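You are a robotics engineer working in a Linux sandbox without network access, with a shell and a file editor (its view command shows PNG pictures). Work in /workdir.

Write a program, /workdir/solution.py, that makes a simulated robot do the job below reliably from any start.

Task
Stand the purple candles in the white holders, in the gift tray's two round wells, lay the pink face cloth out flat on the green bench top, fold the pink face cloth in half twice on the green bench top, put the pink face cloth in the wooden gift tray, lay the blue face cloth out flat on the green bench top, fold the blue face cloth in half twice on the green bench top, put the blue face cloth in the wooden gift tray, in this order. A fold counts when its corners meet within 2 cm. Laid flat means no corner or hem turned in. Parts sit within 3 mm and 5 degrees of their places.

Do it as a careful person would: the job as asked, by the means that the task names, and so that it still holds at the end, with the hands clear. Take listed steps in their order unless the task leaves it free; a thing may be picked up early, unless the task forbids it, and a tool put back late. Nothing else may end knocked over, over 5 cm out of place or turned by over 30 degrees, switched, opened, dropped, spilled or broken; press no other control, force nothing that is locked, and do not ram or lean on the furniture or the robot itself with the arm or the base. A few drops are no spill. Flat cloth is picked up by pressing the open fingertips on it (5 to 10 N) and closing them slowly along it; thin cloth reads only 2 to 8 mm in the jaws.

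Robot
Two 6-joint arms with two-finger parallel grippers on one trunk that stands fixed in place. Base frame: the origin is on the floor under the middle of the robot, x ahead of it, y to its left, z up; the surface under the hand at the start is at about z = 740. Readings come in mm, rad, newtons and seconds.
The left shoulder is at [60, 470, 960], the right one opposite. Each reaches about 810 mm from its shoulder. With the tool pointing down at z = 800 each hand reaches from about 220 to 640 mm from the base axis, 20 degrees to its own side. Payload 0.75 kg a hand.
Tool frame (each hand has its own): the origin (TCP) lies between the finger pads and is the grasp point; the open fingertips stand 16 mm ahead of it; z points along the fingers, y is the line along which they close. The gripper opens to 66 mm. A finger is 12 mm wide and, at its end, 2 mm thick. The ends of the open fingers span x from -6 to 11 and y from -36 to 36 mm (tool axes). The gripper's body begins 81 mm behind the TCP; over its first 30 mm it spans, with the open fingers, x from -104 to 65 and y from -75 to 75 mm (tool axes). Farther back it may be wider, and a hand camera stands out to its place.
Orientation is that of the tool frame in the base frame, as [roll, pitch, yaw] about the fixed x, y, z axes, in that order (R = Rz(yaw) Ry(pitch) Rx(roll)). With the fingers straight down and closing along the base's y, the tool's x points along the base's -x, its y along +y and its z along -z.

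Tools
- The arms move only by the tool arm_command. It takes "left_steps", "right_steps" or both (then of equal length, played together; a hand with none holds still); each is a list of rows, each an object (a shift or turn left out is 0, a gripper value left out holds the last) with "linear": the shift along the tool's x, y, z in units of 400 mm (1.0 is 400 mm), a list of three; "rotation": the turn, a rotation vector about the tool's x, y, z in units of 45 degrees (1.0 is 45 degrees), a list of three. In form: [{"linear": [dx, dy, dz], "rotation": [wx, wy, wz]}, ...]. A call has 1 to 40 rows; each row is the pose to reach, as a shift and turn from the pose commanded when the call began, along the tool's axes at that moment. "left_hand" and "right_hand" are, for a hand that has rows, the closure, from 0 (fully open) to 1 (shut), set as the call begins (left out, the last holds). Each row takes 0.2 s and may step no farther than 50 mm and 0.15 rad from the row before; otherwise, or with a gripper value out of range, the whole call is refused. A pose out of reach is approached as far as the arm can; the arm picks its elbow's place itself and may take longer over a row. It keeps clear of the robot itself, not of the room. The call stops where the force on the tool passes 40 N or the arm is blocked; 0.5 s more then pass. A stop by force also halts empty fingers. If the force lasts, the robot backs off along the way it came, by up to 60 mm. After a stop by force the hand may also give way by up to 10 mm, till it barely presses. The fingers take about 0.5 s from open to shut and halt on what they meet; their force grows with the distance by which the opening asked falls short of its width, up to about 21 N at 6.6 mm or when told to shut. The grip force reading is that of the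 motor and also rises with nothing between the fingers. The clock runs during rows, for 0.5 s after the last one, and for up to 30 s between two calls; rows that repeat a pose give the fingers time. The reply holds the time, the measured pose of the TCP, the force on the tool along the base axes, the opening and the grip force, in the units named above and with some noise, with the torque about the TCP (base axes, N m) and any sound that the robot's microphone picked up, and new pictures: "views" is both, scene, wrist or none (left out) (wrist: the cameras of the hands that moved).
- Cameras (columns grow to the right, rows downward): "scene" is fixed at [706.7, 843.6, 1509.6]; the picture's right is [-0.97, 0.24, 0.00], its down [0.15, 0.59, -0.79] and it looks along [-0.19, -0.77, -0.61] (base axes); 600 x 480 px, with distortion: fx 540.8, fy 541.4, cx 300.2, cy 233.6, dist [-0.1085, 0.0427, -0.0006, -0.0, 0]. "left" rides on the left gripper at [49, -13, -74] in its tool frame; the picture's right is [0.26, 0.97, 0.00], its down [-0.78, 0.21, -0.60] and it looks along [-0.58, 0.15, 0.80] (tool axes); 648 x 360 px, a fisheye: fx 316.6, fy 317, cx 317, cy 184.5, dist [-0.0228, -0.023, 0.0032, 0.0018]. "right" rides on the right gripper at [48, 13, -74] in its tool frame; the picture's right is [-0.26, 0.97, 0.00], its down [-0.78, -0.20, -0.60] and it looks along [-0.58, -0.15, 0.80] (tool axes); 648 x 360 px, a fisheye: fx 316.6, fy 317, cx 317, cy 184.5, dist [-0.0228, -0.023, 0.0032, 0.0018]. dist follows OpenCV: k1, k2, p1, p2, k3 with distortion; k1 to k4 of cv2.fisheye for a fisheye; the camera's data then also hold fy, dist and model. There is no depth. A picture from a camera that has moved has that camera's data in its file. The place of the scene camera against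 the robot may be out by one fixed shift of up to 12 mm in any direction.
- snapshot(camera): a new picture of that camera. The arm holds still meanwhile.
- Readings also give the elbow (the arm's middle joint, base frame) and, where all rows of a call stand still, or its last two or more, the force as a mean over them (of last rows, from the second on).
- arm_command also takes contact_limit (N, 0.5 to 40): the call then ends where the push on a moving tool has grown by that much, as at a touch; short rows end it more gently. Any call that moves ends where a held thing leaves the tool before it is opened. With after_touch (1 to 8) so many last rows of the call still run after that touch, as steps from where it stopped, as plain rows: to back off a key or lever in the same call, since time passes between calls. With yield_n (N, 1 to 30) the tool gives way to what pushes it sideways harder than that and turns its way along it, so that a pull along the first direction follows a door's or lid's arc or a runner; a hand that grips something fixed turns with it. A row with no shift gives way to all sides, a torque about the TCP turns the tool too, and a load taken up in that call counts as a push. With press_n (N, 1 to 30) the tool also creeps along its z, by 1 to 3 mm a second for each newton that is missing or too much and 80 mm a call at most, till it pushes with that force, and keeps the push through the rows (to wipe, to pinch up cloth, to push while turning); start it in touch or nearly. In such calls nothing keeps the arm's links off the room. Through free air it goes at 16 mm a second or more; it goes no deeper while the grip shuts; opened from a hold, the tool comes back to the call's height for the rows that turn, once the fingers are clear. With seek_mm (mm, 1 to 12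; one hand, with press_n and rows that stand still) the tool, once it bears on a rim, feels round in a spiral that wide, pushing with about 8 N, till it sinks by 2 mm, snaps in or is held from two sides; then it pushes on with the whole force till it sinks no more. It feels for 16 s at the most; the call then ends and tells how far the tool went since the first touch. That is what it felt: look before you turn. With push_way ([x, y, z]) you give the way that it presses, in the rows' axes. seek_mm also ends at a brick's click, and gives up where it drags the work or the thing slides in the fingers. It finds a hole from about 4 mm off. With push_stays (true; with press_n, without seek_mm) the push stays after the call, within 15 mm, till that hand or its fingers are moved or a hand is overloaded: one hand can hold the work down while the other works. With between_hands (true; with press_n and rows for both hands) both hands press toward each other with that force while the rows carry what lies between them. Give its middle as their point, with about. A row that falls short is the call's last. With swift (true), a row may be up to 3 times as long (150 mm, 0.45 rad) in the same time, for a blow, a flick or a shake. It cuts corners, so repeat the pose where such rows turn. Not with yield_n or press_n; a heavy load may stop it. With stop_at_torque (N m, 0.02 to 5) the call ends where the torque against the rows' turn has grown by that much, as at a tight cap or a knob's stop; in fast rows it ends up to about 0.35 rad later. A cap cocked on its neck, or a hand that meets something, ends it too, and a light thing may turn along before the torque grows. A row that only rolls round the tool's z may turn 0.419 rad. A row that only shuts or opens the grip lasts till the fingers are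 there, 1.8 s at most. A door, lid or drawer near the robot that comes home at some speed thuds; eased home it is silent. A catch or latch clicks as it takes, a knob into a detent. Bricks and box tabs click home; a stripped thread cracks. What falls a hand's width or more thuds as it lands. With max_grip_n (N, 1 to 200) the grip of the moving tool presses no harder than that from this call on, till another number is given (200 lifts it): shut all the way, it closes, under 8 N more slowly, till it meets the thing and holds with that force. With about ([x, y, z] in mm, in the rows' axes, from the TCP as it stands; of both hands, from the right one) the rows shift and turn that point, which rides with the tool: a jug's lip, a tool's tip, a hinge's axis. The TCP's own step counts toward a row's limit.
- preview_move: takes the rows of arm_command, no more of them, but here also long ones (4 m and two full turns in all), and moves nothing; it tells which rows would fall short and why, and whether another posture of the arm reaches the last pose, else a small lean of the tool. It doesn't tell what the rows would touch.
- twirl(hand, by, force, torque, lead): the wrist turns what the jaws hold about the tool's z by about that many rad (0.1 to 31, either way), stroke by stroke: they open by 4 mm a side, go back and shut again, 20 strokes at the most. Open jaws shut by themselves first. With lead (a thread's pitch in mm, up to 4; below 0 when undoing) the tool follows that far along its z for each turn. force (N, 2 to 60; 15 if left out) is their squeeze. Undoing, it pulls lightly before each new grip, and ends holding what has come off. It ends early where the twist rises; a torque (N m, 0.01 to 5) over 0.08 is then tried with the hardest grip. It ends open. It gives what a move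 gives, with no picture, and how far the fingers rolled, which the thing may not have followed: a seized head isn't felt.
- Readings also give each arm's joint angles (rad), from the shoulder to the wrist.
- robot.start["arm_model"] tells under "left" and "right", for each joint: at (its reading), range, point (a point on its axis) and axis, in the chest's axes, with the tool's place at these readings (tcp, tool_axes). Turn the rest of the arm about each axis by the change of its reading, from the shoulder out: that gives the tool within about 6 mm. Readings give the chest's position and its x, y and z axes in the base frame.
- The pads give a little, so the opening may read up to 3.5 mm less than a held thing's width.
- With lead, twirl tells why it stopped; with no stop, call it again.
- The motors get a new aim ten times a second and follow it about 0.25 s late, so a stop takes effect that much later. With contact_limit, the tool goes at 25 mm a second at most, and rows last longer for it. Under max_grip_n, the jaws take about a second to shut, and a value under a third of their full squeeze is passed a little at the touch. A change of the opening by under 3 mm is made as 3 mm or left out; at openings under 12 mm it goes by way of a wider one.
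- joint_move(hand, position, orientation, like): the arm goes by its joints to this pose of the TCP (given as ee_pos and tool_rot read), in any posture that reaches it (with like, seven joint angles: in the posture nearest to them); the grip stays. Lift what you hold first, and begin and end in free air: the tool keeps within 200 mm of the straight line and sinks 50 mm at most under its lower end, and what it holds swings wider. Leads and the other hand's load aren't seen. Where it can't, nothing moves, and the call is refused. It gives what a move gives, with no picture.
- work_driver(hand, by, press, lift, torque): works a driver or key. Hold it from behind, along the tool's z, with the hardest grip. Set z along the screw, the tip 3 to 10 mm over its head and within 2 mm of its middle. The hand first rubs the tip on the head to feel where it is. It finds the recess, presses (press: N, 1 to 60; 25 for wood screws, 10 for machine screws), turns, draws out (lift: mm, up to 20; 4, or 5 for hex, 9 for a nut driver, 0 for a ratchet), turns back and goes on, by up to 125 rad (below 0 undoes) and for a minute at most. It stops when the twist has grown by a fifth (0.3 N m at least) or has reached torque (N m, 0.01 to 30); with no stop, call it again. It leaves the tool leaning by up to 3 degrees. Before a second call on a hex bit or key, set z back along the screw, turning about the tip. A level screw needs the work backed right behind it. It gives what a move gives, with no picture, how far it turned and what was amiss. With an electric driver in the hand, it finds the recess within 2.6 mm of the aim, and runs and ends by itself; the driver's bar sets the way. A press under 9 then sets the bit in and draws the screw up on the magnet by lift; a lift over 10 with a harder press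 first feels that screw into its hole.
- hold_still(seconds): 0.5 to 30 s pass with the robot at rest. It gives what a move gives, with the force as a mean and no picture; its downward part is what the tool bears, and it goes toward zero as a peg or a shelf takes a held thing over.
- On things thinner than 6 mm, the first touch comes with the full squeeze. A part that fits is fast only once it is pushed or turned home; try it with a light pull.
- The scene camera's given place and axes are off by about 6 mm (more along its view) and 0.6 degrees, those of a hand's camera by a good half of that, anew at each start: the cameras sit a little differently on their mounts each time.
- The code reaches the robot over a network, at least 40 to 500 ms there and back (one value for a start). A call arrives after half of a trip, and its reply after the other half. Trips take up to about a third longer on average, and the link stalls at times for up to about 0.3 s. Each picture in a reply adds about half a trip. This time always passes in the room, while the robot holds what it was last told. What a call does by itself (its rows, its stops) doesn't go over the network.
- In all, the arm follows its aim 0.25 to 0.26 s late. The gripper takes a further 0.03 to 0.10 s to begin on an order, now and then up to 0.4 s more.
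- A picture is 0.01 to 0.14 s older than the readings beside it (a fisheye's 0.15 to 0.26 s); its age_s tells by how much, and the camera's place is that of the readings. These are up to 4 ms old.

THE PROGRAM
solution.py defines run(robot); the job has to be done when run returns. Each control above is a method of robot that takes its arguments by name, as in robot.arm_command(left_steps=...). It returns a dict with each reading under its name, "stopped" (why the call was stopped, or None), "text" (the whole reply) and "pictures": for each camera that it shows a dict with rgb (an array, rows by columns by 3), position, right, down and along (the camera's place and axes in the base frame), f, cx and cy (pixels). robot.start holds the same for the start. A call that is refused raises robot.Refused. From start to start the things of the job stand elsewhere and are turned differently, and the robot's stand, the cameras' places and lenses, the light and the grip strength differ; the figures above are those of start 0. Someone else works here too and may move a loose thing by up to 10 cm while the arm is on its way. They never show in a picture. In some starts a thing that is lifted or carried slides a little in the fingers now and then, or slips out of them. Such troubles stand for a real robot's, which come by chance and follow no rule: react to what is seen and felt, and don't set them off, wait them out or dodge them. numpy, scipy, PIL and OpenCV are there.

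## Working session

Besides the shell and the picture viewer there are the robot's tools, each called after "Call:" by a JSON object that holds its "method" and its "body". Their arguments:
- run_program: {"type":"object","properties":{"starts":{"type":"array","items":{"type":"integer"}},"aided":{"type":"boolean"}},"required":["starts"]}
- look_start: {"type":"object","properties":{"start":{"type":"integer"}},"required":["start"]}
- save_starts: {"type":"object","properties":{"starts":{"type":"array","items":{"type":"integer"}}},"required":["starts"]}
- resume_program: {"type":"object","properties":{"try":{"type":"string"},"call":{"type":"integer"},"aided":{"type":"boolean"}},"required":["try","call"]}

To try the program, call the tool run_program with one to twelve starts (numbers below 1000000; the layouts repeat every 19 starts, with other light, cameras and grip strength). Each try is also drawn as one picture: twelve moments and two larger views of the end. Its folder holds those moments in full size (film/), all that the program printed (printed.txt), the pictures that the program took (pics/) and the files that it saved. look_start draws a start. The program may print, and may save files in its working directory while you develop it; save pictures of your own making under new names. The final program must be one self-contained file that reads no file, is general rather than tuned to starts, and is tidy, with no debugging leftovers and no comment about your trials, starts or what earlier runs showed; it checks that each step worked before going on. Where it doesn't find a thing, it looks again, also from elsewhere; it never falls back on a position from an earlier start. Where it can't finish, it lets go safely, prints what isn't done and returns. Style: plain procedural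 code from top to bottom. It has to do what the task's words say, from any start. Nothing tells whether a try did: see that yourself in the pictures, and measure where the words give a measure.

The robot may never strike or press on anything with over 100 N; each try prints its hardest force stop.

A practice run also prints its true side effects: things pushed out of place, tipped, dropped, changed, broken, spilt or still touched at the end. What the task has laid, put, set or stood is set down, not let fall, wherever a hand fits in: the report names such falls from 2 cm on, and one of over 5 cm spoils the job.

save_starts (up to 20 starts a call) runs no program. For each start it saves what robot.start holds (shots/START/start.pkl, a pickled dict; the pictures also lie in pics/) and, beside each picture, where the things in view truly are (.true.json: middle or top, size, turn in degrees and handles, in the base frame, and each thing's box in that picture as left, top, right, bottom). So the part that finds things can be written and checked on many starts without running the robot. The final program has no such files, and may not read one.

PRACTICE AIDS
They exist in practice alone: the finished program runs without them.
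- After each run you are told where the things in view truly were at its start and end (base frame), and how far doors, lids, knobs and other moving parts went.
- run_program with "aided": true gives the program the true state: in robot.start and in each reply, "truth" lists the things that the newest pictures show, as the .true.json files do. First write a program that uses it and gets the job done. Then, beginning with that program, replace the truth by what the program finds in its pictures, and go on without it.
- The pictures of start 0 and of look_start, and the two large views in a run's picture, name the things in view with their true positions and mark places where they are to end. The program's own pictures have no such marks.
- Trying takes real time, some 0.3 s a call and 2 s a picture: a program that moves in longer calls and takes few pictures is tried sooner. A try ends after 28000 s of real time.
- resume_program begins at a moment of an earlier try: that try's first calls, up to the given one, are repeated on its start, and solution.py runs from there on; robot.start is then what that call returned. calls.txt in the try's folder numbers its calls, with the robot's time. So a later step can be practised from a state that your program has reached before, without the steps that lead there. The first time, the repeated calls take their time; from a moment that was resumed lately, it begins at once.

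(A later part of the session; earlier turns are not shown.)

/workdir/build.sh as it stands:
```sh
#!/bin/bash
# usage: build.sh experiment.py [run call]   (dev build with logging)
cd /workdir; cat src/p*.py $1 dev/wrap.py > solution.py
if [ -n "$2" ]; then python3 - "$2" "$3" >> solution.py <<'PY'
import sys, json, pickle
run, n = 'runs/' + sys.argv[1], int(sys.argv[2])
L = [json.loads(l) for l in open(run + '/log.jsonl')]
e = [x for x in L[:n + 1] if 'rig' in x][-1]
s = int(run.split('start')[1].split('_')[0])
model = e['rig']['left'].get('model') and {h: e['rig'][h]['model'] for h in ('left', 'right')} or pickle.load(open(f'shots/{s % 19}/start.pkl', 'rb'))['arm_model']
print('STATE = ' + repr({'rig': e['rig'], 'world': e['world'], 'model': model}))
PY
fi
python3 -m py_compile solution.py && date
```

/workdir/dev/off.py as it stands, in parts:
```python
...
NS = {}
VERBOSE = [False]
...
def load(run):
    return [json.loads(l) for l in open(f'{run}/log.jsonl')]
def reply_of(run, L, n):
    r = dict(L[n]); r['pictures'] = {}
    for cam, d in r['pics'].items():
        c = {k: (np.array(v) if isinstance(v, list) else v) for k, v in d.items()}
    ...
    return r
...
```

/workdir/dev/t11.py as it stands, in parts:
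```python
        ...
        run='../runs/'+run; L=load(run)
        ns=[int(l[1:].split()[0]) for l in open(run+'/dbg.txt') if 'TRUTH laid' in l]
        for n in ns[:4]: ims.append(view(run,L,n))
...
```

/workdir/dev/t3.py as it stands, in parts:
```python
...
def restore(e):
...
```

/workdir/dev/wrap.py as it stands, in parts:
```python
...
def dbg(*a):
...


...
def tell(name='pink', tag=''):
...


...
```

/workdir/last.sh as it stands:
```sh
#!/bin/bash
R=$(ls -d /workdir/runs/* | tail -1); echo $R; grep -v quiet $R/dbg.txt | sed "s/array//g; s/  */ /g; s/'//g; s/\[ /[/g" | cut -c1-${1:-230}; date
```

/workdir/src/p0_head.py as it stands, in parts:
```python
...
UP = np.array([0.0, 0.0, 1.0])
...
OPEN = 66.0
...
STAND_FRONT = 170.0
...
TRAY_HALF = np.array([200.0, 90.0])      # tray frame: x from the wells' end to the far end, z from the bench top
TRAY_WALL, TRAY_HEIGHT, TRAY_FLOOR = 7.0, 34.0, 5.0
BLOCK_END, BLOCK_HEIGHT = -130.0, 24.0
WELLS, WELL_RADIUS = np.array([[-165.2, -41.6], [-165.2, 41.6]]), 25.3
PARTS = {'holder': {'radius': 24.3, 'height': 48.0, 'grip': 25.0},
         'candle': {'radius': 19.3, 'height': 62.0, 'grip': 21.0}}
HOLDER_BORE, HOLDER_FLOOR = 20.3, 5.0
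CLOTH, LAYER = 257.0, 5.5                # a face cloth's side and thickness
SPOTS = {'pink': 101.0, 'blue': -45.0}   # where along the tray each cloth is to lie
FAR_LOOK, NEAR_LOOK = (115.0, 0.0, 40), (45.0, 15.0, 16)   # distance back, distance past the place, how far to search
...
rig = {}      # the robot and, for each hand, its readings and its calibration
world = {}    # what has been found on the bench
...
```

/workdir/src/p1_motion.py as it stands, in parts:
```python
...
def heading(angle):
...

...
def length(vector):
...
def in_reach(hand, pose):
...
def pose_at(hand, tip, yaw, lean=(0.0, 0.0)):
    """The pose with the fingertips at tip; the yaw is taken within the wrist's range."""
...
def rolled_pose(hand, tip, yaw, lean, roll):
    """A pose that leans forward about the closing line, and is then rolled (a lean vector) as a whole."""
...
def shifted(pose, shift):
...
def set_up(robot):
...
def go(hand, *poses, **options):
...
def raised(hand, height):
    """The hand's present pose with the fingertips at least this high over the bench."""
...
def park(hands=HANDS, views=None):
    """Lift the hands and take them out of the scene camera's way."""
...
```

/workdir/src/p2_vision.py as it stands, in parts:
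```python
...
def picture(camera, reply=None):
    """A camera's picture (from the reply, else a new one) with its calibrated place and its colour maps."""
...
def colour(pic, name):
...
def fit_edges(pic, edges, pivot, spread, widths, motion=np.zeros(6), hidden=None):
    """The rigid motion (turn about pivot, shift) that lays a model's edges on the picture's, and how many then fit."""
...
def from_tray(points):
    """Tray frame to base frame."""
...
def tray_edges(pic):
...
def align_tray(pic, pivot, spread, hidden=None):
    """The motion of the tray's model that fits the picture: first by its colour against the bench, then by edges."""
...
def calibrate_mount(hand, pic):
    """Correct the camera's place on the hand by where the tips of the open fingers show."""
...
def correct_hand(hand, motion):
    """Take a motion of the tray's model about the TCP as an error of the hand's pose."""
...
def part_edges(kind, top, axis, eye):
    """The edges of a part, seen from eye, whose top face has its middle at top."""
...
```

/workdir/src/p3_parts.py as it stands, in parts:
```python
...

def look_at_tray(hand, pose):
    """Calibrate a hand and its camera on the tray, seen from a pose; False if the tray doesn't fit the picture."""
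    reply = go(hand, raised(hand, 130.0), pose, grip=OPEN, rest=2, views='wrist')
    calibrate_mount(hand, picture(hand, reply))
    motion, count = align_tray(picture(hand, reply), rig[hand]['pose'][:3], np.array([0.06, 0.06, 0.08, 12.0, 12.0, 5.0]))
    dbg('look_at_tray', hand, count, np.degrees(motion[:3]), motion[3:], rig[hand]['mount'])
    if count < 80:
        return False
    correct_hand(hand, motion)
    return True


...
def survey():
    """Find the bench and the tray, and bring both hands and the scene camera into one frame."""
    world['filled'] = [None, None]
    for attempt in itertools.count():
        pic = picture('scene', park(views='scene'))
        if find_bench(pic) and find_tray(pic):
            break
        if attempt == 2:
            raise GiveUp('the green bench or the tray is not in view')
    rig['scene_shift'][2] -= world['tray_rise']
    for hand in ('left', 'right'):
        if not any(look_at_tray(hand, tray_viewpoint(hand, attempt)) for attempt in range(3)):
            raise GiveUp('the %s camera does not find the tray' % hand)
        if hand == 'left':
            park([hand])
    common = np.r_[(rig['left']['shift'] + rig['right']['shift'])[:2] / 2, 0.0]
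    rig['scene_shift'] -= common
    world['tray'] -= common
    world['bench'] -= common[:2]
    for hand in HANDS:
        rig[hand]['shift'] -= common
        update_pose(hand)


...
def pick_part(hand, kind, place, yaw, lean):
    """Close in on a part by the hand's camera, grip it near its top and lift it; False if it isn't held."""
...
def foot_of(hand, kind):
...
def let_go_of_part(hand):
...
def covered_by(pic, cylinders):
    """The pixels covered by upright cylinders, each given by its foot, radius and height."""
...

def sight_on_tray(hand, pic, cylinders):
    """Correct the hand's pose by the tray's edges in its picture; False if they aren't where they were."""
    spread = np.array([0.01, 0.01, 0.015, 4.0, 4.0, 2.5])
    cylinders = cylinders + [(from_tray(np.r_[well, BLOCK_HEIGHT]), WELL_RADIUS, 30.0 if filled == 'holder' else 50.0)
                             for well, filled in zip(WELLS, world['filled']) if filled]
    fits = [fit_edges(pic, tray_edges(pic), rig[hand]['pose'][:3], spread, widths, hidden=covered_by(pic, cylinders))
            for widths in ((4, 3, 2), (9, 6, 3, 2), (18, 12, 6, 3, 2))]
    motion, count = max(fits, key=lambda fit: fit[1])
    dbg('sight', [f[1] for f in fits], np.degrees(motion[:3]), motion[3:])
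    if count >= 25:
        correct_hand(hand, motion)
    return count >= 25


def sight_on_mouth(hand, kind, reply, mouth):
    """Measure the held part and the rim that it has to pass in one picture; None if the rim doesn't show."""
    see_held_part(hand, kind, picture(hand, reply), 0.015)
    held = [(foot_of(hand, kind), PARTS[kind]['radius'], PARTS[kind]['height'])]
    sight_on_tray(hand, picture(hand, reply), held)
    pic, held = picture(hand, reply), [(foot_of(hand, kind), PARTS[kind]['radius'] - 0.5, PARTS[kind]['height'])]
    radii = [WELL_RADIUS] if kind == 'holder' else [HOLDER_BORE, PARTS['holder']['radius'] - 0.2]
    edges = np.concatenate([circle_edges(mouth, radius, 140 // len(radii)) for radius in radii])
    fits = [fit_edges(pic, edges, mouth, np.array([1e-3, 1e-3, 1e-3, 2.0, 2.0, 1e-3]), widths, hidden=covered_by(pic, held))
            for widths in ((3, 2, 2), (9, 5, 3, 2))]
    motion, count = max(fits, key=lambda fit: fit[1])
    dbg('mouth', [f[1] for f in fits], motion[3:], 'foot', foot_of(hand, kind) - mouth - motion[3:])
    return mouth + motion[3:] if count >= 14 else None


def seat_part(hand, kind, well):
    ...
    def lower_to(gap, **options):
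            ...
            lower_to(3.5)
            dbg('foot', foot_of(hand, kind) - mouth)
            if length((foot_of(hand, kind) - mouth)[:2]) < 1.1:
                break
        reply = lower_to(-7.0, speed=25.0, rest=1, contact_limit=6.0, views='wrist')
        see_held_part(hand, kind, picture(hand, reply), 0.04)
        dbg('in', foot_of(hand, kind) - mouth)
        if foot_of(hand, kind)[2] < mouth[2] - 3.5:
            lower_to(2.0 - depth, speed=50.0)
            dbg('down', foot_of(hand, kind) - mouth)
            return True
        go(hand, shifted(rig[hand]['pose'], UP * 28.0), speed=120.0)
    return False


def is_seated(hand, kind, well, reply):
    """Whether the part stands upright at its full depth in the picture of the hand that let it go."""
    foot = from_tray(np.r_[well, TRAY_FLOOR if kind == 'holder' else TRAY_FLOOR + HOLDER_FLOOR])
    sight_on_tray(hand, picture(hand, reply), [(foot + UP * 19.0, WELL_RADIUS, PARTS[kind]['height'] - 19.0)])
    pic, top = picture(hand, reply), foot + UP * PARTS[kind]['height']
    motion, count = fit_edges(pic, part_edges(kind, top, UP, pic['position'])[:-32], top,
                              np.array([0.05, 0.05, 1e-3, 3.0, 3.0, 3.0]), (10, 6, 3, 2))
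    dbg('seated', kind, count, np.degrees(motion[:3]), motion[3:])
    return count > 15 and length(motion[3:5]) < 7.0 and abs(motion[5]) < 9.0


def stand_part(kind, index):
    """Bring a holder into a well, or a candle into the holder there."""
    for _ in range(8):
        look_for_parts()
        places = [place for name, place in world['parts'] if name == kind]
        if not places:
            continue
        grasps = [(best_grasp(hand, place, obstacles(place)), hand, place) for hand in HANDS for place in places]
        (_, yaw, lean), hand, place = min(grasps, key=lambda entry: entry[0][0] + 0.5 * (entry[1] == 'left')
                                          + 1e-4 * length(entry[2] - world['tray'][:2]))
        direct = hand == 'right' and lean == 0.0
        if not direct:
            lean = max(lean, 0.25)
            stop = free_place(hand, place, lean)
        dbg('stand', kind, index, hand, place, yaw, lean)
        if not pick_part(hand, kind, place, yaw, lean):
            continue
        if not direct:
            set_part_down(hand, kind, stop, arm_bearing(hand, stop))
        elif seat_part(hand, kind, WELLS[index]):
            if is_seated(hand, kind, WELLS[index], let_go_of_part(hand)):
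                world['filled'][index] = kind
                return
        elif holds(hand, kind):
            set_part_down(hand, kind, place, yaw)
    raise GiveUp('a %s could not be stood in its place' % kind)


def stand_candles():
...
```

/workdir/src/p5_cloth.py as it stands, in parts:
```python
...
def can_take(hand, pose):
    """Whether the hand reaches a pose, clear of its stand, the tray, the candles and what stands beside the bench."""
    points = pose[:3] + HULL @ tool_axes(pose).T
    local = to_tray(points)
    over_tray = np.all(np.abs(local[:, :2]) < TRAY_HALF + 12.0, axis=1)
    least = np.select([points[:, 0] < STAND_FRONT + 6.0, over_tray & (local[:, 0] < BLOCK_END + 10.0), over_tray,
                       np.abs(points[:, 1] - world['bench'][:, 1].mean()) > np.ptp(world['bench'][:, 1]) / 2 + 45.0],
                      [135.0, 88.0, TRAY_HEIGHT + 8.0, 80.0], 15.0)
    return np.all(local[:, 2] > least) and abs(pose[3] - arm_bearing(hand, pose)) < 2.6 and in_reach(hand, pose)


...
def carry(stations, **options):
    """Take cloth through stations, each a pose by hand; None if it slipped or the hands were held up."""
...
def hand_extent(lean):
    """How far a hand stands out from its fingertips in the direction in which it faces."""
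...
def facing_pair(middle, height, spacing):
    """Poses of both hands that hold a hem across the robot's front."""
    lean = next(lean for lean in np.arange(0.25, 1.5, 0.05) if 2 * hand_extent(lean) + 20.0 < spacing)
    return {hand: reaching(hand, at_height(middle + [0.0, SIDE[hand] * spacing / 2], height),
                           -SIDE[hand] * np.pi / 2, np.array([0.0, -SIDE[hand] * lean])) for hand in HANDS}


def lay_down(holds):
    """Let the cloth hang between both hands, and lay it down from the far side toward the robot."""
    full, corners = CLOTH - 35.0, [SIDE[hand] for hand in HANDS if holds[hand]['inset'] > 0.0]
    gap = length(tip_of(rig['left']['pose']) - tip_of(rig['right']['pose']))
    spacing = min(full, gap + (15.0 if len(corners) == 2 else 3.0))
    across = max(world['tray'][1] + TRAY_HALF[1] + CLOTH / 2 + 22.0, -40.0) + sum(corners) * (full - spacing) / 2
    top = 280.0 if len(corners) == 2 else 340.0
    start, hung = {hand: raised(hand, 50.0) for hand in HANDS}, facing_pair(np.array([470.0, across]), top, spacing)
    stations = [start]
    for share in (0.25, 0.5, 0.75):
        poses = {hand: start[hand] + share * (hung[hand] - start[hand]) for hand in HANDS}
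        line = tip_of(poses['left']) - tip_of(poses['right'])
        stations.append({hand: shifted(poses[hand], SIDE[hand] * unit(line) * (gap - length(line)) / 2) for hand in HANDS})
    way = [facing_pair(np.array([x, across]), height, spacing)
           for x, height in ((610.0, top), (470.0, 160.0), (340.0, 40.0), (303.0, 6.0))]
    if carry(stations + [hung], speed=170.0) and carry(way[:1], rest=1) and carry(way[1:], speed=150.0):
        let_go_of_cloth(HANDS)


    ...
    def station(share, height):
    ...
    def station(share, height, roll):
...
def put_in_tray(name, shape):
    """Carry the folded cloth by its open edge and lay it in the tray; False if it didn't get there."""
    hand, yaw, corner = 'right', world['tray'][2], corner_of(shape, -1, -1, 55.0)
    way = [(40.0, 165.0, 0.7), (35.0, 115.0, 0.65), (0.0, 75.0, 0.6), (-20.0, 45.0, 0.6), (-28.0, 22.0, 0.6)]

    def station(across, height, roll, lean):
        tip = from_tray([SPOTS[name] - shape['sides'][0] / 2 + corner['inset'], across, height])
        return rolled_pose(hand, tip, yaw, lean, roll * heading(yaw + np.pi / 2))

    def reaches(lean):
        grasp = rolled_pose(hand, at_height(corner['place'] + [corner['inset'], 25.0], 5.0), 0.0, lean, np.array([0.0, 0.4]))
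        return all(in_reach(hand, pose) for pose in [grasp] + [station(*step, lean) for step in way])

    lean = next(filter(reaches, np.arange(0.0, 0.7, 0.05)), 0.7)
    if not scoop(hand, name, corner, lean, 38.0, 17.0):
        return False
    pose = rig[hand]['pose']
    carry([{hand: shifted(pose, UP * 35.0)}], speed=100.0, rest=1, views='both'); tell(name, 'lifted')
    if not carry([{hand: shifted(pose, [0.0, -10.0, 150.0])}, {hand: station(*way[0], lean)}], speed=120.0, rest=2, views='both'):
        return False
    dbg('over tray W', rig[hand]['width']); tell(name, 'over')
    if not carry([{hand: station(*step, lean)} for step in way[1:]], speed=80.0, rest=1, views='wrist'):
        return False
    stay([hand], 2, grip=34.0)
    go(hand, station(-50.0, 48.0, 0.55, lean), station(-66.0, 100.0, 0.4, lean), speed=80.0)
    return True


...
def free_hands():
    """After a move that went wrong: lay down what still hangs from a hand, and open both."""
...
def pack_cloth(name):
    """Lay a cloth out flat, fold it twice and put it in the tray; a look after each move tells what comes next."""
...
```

```bash
cd /workdir && python3 - <<'EOF'
p='src/p3_parts.py'; s=open(p).read()
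s=s.replace('''def look_at_tray(hand, pose):
    """Calibrate a hand and its camera on the tray, seen from a pose; False if the tray doesn't fit the picture."""
    reply = go(hand, raised(hand, 130.0), pose, grip=OPEN, rest=2, views='wrist')
    calibrate_mount(hand, picture(hand, reply))
''','''def look_at_tray(hand, pose):
    """Calibrate a hand and its camera on the tray, seen from a pose; False if the tray doesn't fit the picture."""
    reply = go(hand, raised(hand, 130.0), pose, grip=OPEN, rest=2, views='wrist')
    calibrate_mount(hand, picture(hand, reply))
''')
s=s.replace('''        if hand == 'left':
            park([hand])
    common''','''        if hand == 'left':
            park([hand])
    low_view = pose_at('right', from_tray([WELLS[0, 0], 0.0, 75.0]), world['tray'][2])
    sight_on_tray('right', go('right', low_view, speed=120.0, rest=2, views='wrist'), [])
    common''')
s=s.replace('''def sight_on_tray(hand, pic, cylinders):
    """Correct the hand's pose by the tray's edges in its picture; False if they aren't where they were."""
    spread = np.array([0.01, 0.01, 0.015, 4.0, 4.0, 2.5])
    cylinders = cylinders + [(from_tray(np.r_[well, BLOCK_HEIGHT]), WELL_RADIUS, 30.0 if filled == 'holder' else 50.0)
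                             for well, filled in zip(WELLS, world['filled']) if filled]
    fits = [fit_edges(pic, tray_edges(pic), rig[hand]['pose'][:3], spread, widths, hidden=covered_by(pic, cylinders))
            for widths in ((4, 3, 2), (9, 6, 3, 2), (18, 12, 6, 3, 2))]
    motion, count = max(fits, key=lambda fit: fit[1])
    dbg('sight', [f[1] for f in fits], np.degrees(motion[:3]), motion[3:])
    if count >= 25:
        correct_hand(hand, motion)
    return count >= 25
''','''def sight_on_tray(hand, reply, cylinders):
    """Correct the hand's pose by the tray in its picture; False if the tray isn't where it was."""
    pic, spread = picture(hand, reply), np.array([0.01, 0.01, 0.015, 5.0, 5.0, 2.5])
    cylinders = cylinders + [(from_tray(np.r_[well, BLOCK_HEIGHT]), WELL_RADIUS, 30.0 if filled == 'holder' else 50.0)
                             for well, filled in zip(WELLS, world['filled']) if filled]
    motion, count = align_tray(pic, rig[hand]['pose'][:3], spread, covered_by(pic, cylinders))
    dbg('quiet sight', count, np.degrees(motion[:3]), motion[3:])
    found = count >= 30 and length(motion[3:]) < 14.0
    if found:
        correct_hand(hand, motion)
    return found
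''')
s=s.replace("sight_on_tray(hand, picture(hand, reply), held)","sight_on_tray(hand, reply, held)")
s=s.replace('''            lower_to(2.0 - depth, speed=50.0)
            dbg('down', foot_of(hand, kind) - mouth)
            return True
        go(hand''','''            lower_to(2.0 - depth, speed=50.0)
            dbg('down', foot_of(hand, kind) - mouth)
            if foot_of(hand, kind)[2] < mouth[2] + 9.0 - depth:
                return True
        go(hand''').replace("go(hand, shifted(rig[hand]['pose'], UP * 28.0), speed=120.0)\n    return False","go(hand, shifted(rig[hand]['pose'], UP * (mouth[2] + 22.0 - foot_of(hand, kind)[2])), speed=120.0)\n    return False")
old=s[s.index('def is_seated'):s.index('def stand_part')]
new='''def shows_seated(hand, kind, well, reply):
    """Whether the hand's picture shows the part upright at its full depth."""
    foot = from_tray(np.r_[well, TRAY_FLOOR if kind == 'holder' else TRAY_FLOOR + HOLDER_FLOOR])
    radius, height = PARTS[kind]['radius'], PARTS[kind]['height']
    sight_on_tray(hand, reply, [(foot + UP * 19.0, WELL_RADIUS, height - 19.0)])
    pic, top = picture(hand, reply), foot + UP * height
    if kind == 'candle':
        rim = PARTS['holder']['height'] - HOLDER_FLOOR
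        expected = covered_by(pic, [(foot + UP * rim, radius, height - rim)]) & ~pic['dark']
        seen = (colour(pic, 'purple') > 0) & covered_by(pic, [(foot + UP * rim, 1.6 * radius, height - 15.0)])
        dbg('seated', kind, (expected & seen).sum() / max(1, (expected | seen).sum()))
        return (expected & seen).sum() > 0.55 * (expected | seen).sum()
    motion, count = fit_edges(pic, part_edges(kind, top, UP, pic['position'])[:-32], top,
                              np.array([0.05, 0.05, 1e-3, 3.0, 3.0, 3.0]), (10, 6, 3, 2))
    dbg('seated', kind, count, np.degrees(motion[:3]), motion[3:])
    return count > 18 and length(motion[3:5]) < 7.0 and abs(motion[5]) < 9.0


def leave_seated(hand, kind, well):
    """Let go of the part; whether it is then seen in its place, from near or from higher up."""
    if shows_seated(hand, kind, well, let_go_of_part(hand)):
        return True
    return shows_seated(hand, kind, well, go(hand, shifted(rig[hand]['pose'], [-15.0, 0.0, 35.0]), rest=2, views='wrist'))


'''
s=s.replace(old,new)
s=s.replace("if is_seated(hand, kind, WELLS[index], let_go_of_part(hand)):","if leave_seated(hand, kind, WELLS[index]):")
s=s.replace('''            continue
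        if not direct:
            set_part_down''','''            continue
        place = foot_of(hand, kind)[:2]
        if not direct:
            set_part_down''')
s=s.replace('''        if not pick_part(hand, kind, place, yaw, lean):
            continue
''','''        if not pick_part(hand, kind, place, yaw, lean):
            continue
''')
open(p,'w').write(s)
EOF
cd dev && cat > t12.py <<'EOF'
from t3 import *
VERBOSE[0]=False
NS['dbg']=lambda *a: print('  ',*a) if a[0]=='seated' else None
for run in sorted(glob.glob('../runs/011_*')):
    L=load(run)
    for l in open(run+'/dbg.txt'):
        if 'seated' in l:
            n=int(l[1:].split()[0]); kind=l.split()[3]; e=L[n]; restore(e)
            well=min(WELLS,key=lambda w:length(from_tray(np.r_[w,0])[:2]-rig['right']['pose'][:2]))
            print(run[-11:],n,l.split()[4],end=''); shows_seated('right',kind,well,reply_of(run,L,n))
EOF
python3 t12.py
```

```text
/011_start1 132 9   seated holder 9 [ 0.23 -0.76  0.  ] [-3.3  -0.16  2.24]
011_start10 21 65   seated holder 53 [-0.33 -0.46 -0.  ] [1.01 1.76 0.27]
011_start10 50 46   seated holder 48 [-1.45  0.75  0.  ] [-3.11 -0.77  0.75]
011_start10 80 45   seated candle 0.7827201447527141
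011_start10 125 52   seated candle 0.7807068366164542
011_start13 21 50   seated holder 45 [-0.79 -0.05  0.  ] [1.16 0.35 1.52]
011_start13 37 41   seated holder 37 [-0.7   0.43  0.  ] [-2.09  1.65  2.31]
011_start13 67 45   seated candle 0.8386457005241535
011_start13 96 43   seated candle 0.8150895856662934
/011_start2 24 56   seated holder 54 [-1.11 -1.31  0.  ] [0.82 1.21 1.79]
/011_start2 56 51   seated holder 51 [-2.29 -0.73  0.  ] [-0.08  0.69  0.13]
/011_start2 85 48   seated candle 0.8685791528987684
/011_start2 122 48   seated candle 0.8678018978291954
/011_start3 36 49   seated holder 43 [-1.84  0.52 -0.  ] [0.67 1.05 0.39]
/011_start3 72 51   seated holder 53 [-0.92  0.04  0.  ] [-1.15 -0.66  0.97]
/011_start3 89 49   seated candle 0.7752261656228253
/011_start3 118 46   seated candle 0.8732014388489209
/011_start5 21 46   seated holder 44 [-1.83  0.73  0.  ] [ 0.2  -0.78  1.57]
/011_start5 38 45   seated holder 43 [0.37 0.15 0.  ] [-1.19 -0.88  1.57]
/011_start5 67 14   seated candle 0.8058994345101635
/011_start5 108 34   seated candle 0.8586506622516556
```

```bash
cd /workdir && ./last.sh 200 | tail -32
```

```text
/workdir/runs/028_start2
[2 286s] TRUTH folds 0 pink 545,-62,3 287,-75,6 280,182,12 530,192,10 sides [258, 257, 250, 254] spread 361 open 1.00 top 12
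[2 286s] SHAPE 0 [258.5 259.7] misfit 9 area 1.01 [415.6 57.1]
[7 299s] pinched left [532.6 168.4 756.3 -1.5 0. -0.2] z 7.8 [-0.1 -4.1 8. ] W 2.30
[7 299s] pinched right [538.9 -44.7 755.8 1.3 0.1 0.4] z 1.9 [1.6 8.3 2.4] W 3.60
[7 299s] TRUTH pinched pink 542,-49,4 317,-81,6 295,175,11 529,184,15 sides [227, 257, 234, 233] spread 339 open 0.93 top 19
[8 300s] TRUTH taut pink 556,-47,4 331,-81,6 306,175,11 545,185,16 sides [228, 257, 239, 232] spread 341 open 0.95 top 20
[8 300s] taut tips [([548.5, 164.5, 745.3]), ([555.4, -30.5, 743. ])] insets [21, 25]
[9 304s] TRUTH arc pink 387,-65,56 331,-82,6 306,175,11 369,170,66 sides [59, 258, 63, 236] spread 258 open 0.52 top 66
[9 304s] goals [([304.7, 169.5]), ([330.1, -79. ])] gathered [13, 30]
[10 307s] TRUTH down pink 368,-73,21 331,-82,6 306,174,11 317,158,26 sides [38, 257, 19, 237] spread 257 open 0.51 top 26
[10 307s] fold 1 at [([322.9, 141.1, 752.9]), ([362.4, -62.2, 755.6])] [([3.7, 1.1, -0.1]), ([2.7, -0.6, 2.6])]
[13 314s] TRUTH folds 1 pink 339,-84,16 329,-79,6 313,178,10 311,167,16 sides [11, 257, 11, 253] spread 263 open 0.52 top 20
[13 314s] SHAPE 1 [128.7 269.7] misfit 8 area 0.51 [384.9 45.3]
[22 336s] scooped left z 1.5 depth 32.0 W 8.10 lean 0.15
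[23 338s] TRUTH dragged pink 310,78,16 301,82,6 322,337,15 314,319,33 sides [10, 256, 20, 241] spread 259 open 0.50 top 34
[23 338s] tail [366.3 71.2] inset 49.6 scene error [8. -2.] W 7.80 tip [364.3 303.2 750.6]
[25 345s] fold 2 at [367.9 110.1 764.3] [2. 0.9 -0.7] W 7.50 edge [353.3 76.1] gathered 33
[28 352s] TRUTH folds 2 pink 309,79,11 301,83,5 315,86,23 313,83,17 sides [9, 14, 4, 6] spread 14 open 0.27 top 37
[28 352s] SHAPE 2 [132.1 132. ] misfit 11 area 0.26 [368.5 136.3]
[28 352s] tray [124] [500.8 -192.5 -0. ] -1.08 0.04
[37 372s] scooped right z -1.9 depth 33.2 W 9.80 lean 0.00
[38 374s] TRUTH lifted pink 335,71,13 331,74,6 332,80,44 330,76,37 sides [5, 6, 4, 7] spread 9 open 0.25 top 44
[39 379s] over tray W 8.30
[39 379s] TRUTH over pink 572,-181,177 563,-174,176 568,-169,206 567,-174,201 sides [11, 7, 5, 9] spread 12 open 0.14 top 206
[43 390s] TRUTH folds 3 pink 555,-268,9 548,-255,8 557,-256,25 560,-260,20 sides [15, 9, 5, 9] spread 14 open 0.27 top 40
[43 390s] in tray [131.1 141.5] misfit 14 [6. -6.6]
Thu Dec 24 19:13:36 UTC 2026
```

View /workdir/start0/pics/000_scene.png

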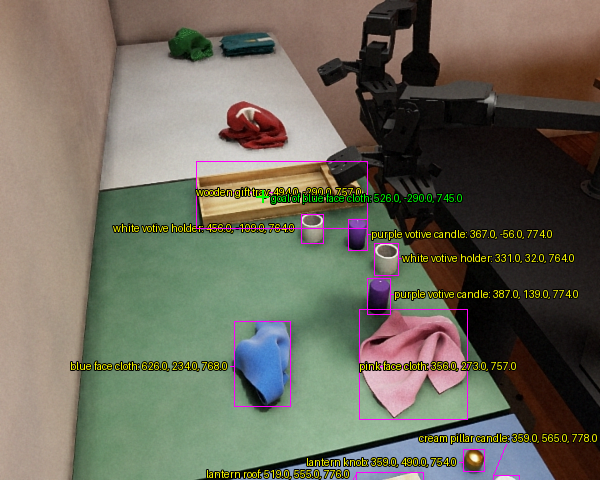

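```bash
cd /workdir && python3 - <<'EOF'
p='src/p5_cloth.py'; s=open(p).read()
old=s[s.index("    over_tray = np.all(np.abs(local[:, :2]) < TRAY_HALF + 12.0"):s.index("    return np.all(local[:, 2] > least)")]
new='''    least = np.select([points[:, 0] < STAND_FRONT + 6.0, length(local[:, None, :2] - WELLS).min(axis=1) < 50.0,
                       np.all(np.abs(local[:, :2]) < TRAY_HALF + 12.0, axis=1),
                       np.abs(points[:, 1] - world['bench'][:, 1].mean()) > np.ptp(world['bench'][:, 1]) / 2 + 45.0],
                      [135.0, 88.0, TRAY_HEIGHT + 8.0, 80.0], 15.0)
'''
s=s.replace(old,new)
s=s.replace('''    lean = next(lean for lean in np.arange(0.25, 1.5, 0.05) if 2 * hand_extent(lean) + 20.0 < spacing)
''','''    lean = next(lean for lean in np.arange(0.25 if height > 100.0 else 0.15, 1.5, 0.05) if 2 * hand_extent(lean) + 20.0 < spacing)
''')
s=s.replace('''    top = 280.0 if len(corners) == 2 else 340.0
''','''    across = next((y for y in across + np.arange(0.0, 150.0, 10.0)
                   if can_take('right', facing_pair(np.array([303.0, y]), 6.0, spacing)['right'])), across + 150.0)
    top = 280.0 if len(corners) == 2 else 340.0
''')
s=s.replace('''    carry([{hand: shifted(pose, UP * 35.0)}], speed=100.0, rest=1, views='both'); tell(name, 'lifted')
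    if not carry([{hand: shifted(pose, [0.0, -10.0, 150.0])}, {hand: station(*way[0], lean)}], speed=120.0, rest=2, views='both'):
''','''    dbg('can take', [bool(can_take(hand, station(*step, lean))) for step in way])
    if not carry([{hand: shifted(pose, UP * 35.0)}, {hand: shifted(pose, [0.0, -10.0, 150.0])}, {hand: station(*way[0], lean)}],
                 speed=[100.0, 120.0, 120.0], rest=2, views='both'):
''')
open(p,'w').write(s)
p='src/p0_head.py'; s=open(p).read()
s=s.replace("SPOTS = {'pink': 101.0, 'blue': -45.0}","SPOTS = {'pink': 106.0, 'blue': -40.0}")
open(p,'w').write(s)
EOF
cat > dev/x.py <<'EOF'
MOVES = 14


def run(robot):
    set_up(robot)
    survey()
    stand_candles()
    dbg('CANDLES DONE')
    for name in SPOTS:
        try:
            pack_cloth(name)
            dbg('PACKED', name)
        except GiveUp as problem:
            dbg('GAVE UP', problem)
            print(problem)
            break
    free_hands()
    park()
EOF
./build.sh dev/x.py && cd dev && cat > t13.py <<'EOF'
from t3 import *
run='../runs/028_start2'; L=load(run); restore(L[2])
for ty in (-340,-290,-240,-190):
    world['tray']=np.array([494.,ty,0]); world['bench']=np.array([[259,ty+285-410],[939,ty+285+410]],float)
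    for spacing,sh in ((222,0),(170,-26),(170,26),(135,-43)):
        a0=max(ty+90+128.5+22,-40)+sh
        a=next((y for y in a0+np.arange(0,150,10) if can_take('right',facing_pair(np.array([303.,y]),6.,spacing)['right'])),None)
        print(ty,spacing,a0,a,[ (round(float(length(p[4:])),2),bool(in_reach(h,p))) for x,hh in ((610,280),(303,6)) for h,p in facing_pair(np.array([x,a or a0]),hh,spacing).items()])
    for name in SPOTS:
        for lean in (0,.1,.2,.3):
            st=lambda across,height,roll: rolled_pose('right',from_tray([SPOTS[name]-66+55,across,height]),0,lean,roll*heading(np.pi/2))
            print('   ',name,lean,''.join('x.'[int(can_take('right',st(*s)))] for s in [(40.0, 165.0, 0.7), (35.0, 115.0, 0.65), (0.0, 75.0, 0.6), (-20.0, 45.0, 0.6), (-28.0, 22.0, 0.6)]),end='')
    print()
EOF
python3 t13.py
```

```text
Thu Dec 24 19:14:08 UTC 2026
-340 222 -40 -40 [(0.74, True), (0.62, True), (0.15, True), (0.15, True)]
-340 170 -66 -46 [(0.85, True), (0.66, True), (0.3, True), (0.3, True)]
-340 170 -14 -14 [(0.78, True), (0.74, True), (0.3, True), (0.3, True)]
-340 135 -83 -63 [(0.97, True), (0.72, True), (0.4, True), (0.4, True)]
    pink 0 .....    pink 0.1 .....    pink 0.2 .....    pink 0.3 .....    blue 0 .....    blue 0.1 .....    blue 0.2 .....    blue 0.3 ....x
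-290 222 -40 -40 [(0.74, True), (0.62, True), (0.15, True), (0.15, True)]
-290 170 -66 4 [(0.71, True), (0.77, True), (0.3, True), (0.3, True)]
-290 170 -14 -4 [(0.74, True), (0.77, True), (0.3, True), (0.3, True)]
-290 135 -83 -13 [(0.83, True), (0.82, True), (0.4, True), (0.4, True)]
    pink 0 .....    pink 0.1 .....    pink 0.2 .....    pink 0.3 .....    blue 0 .....    blue 0.1 .....    blue 0.2 .....    blue 0.3 ....x
-240 222 0.5 0.5 [(0.66, True), (0.69, True), (0.15, True), (0.15, True)]
-240 170 -25.5 54.5 [(0.6, True), (0.92, True), (0.3, True), (0.3, True)]
-240 170 26.5 46.5 [(0.63, True), (0.88, True), (0.3, True), (0.3, True)]
-240 135 -42.5 37.5 [(0.72, True), (0.93, True), (0.4, True), (0.4, True)]
    pink 0 .....    pink 0.1 .....    pink 0.2 .....    pink 0.3 .....    blue 0 .....    blue 0.1 .....    blue 0.2 .....    blue 0.3 ....x
-190 222 50.5 50.5 [(0.55, True), (0.8, True), (0.15, True), (0.15, True)]
-190 170 24.5 104.5 [(0.52, True), (1.06, True), (0.3, True), (0.3, True)]
-190 170 76.5 96.5 [(0.53, True), (1.03, True), (0.3, True), (0.3, True)]
-190 135 7.5 87.5 [(0.62, True), (1.11, True), (0.4, True), (0.4, True)]
    pink 0 .....    pink 0.1 .....    pink 0.2 .....    pink 0.3 .....    blue 0 .....    blue 0.1 .....    blue 0.2 .....    blue 0.3 ....x
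```

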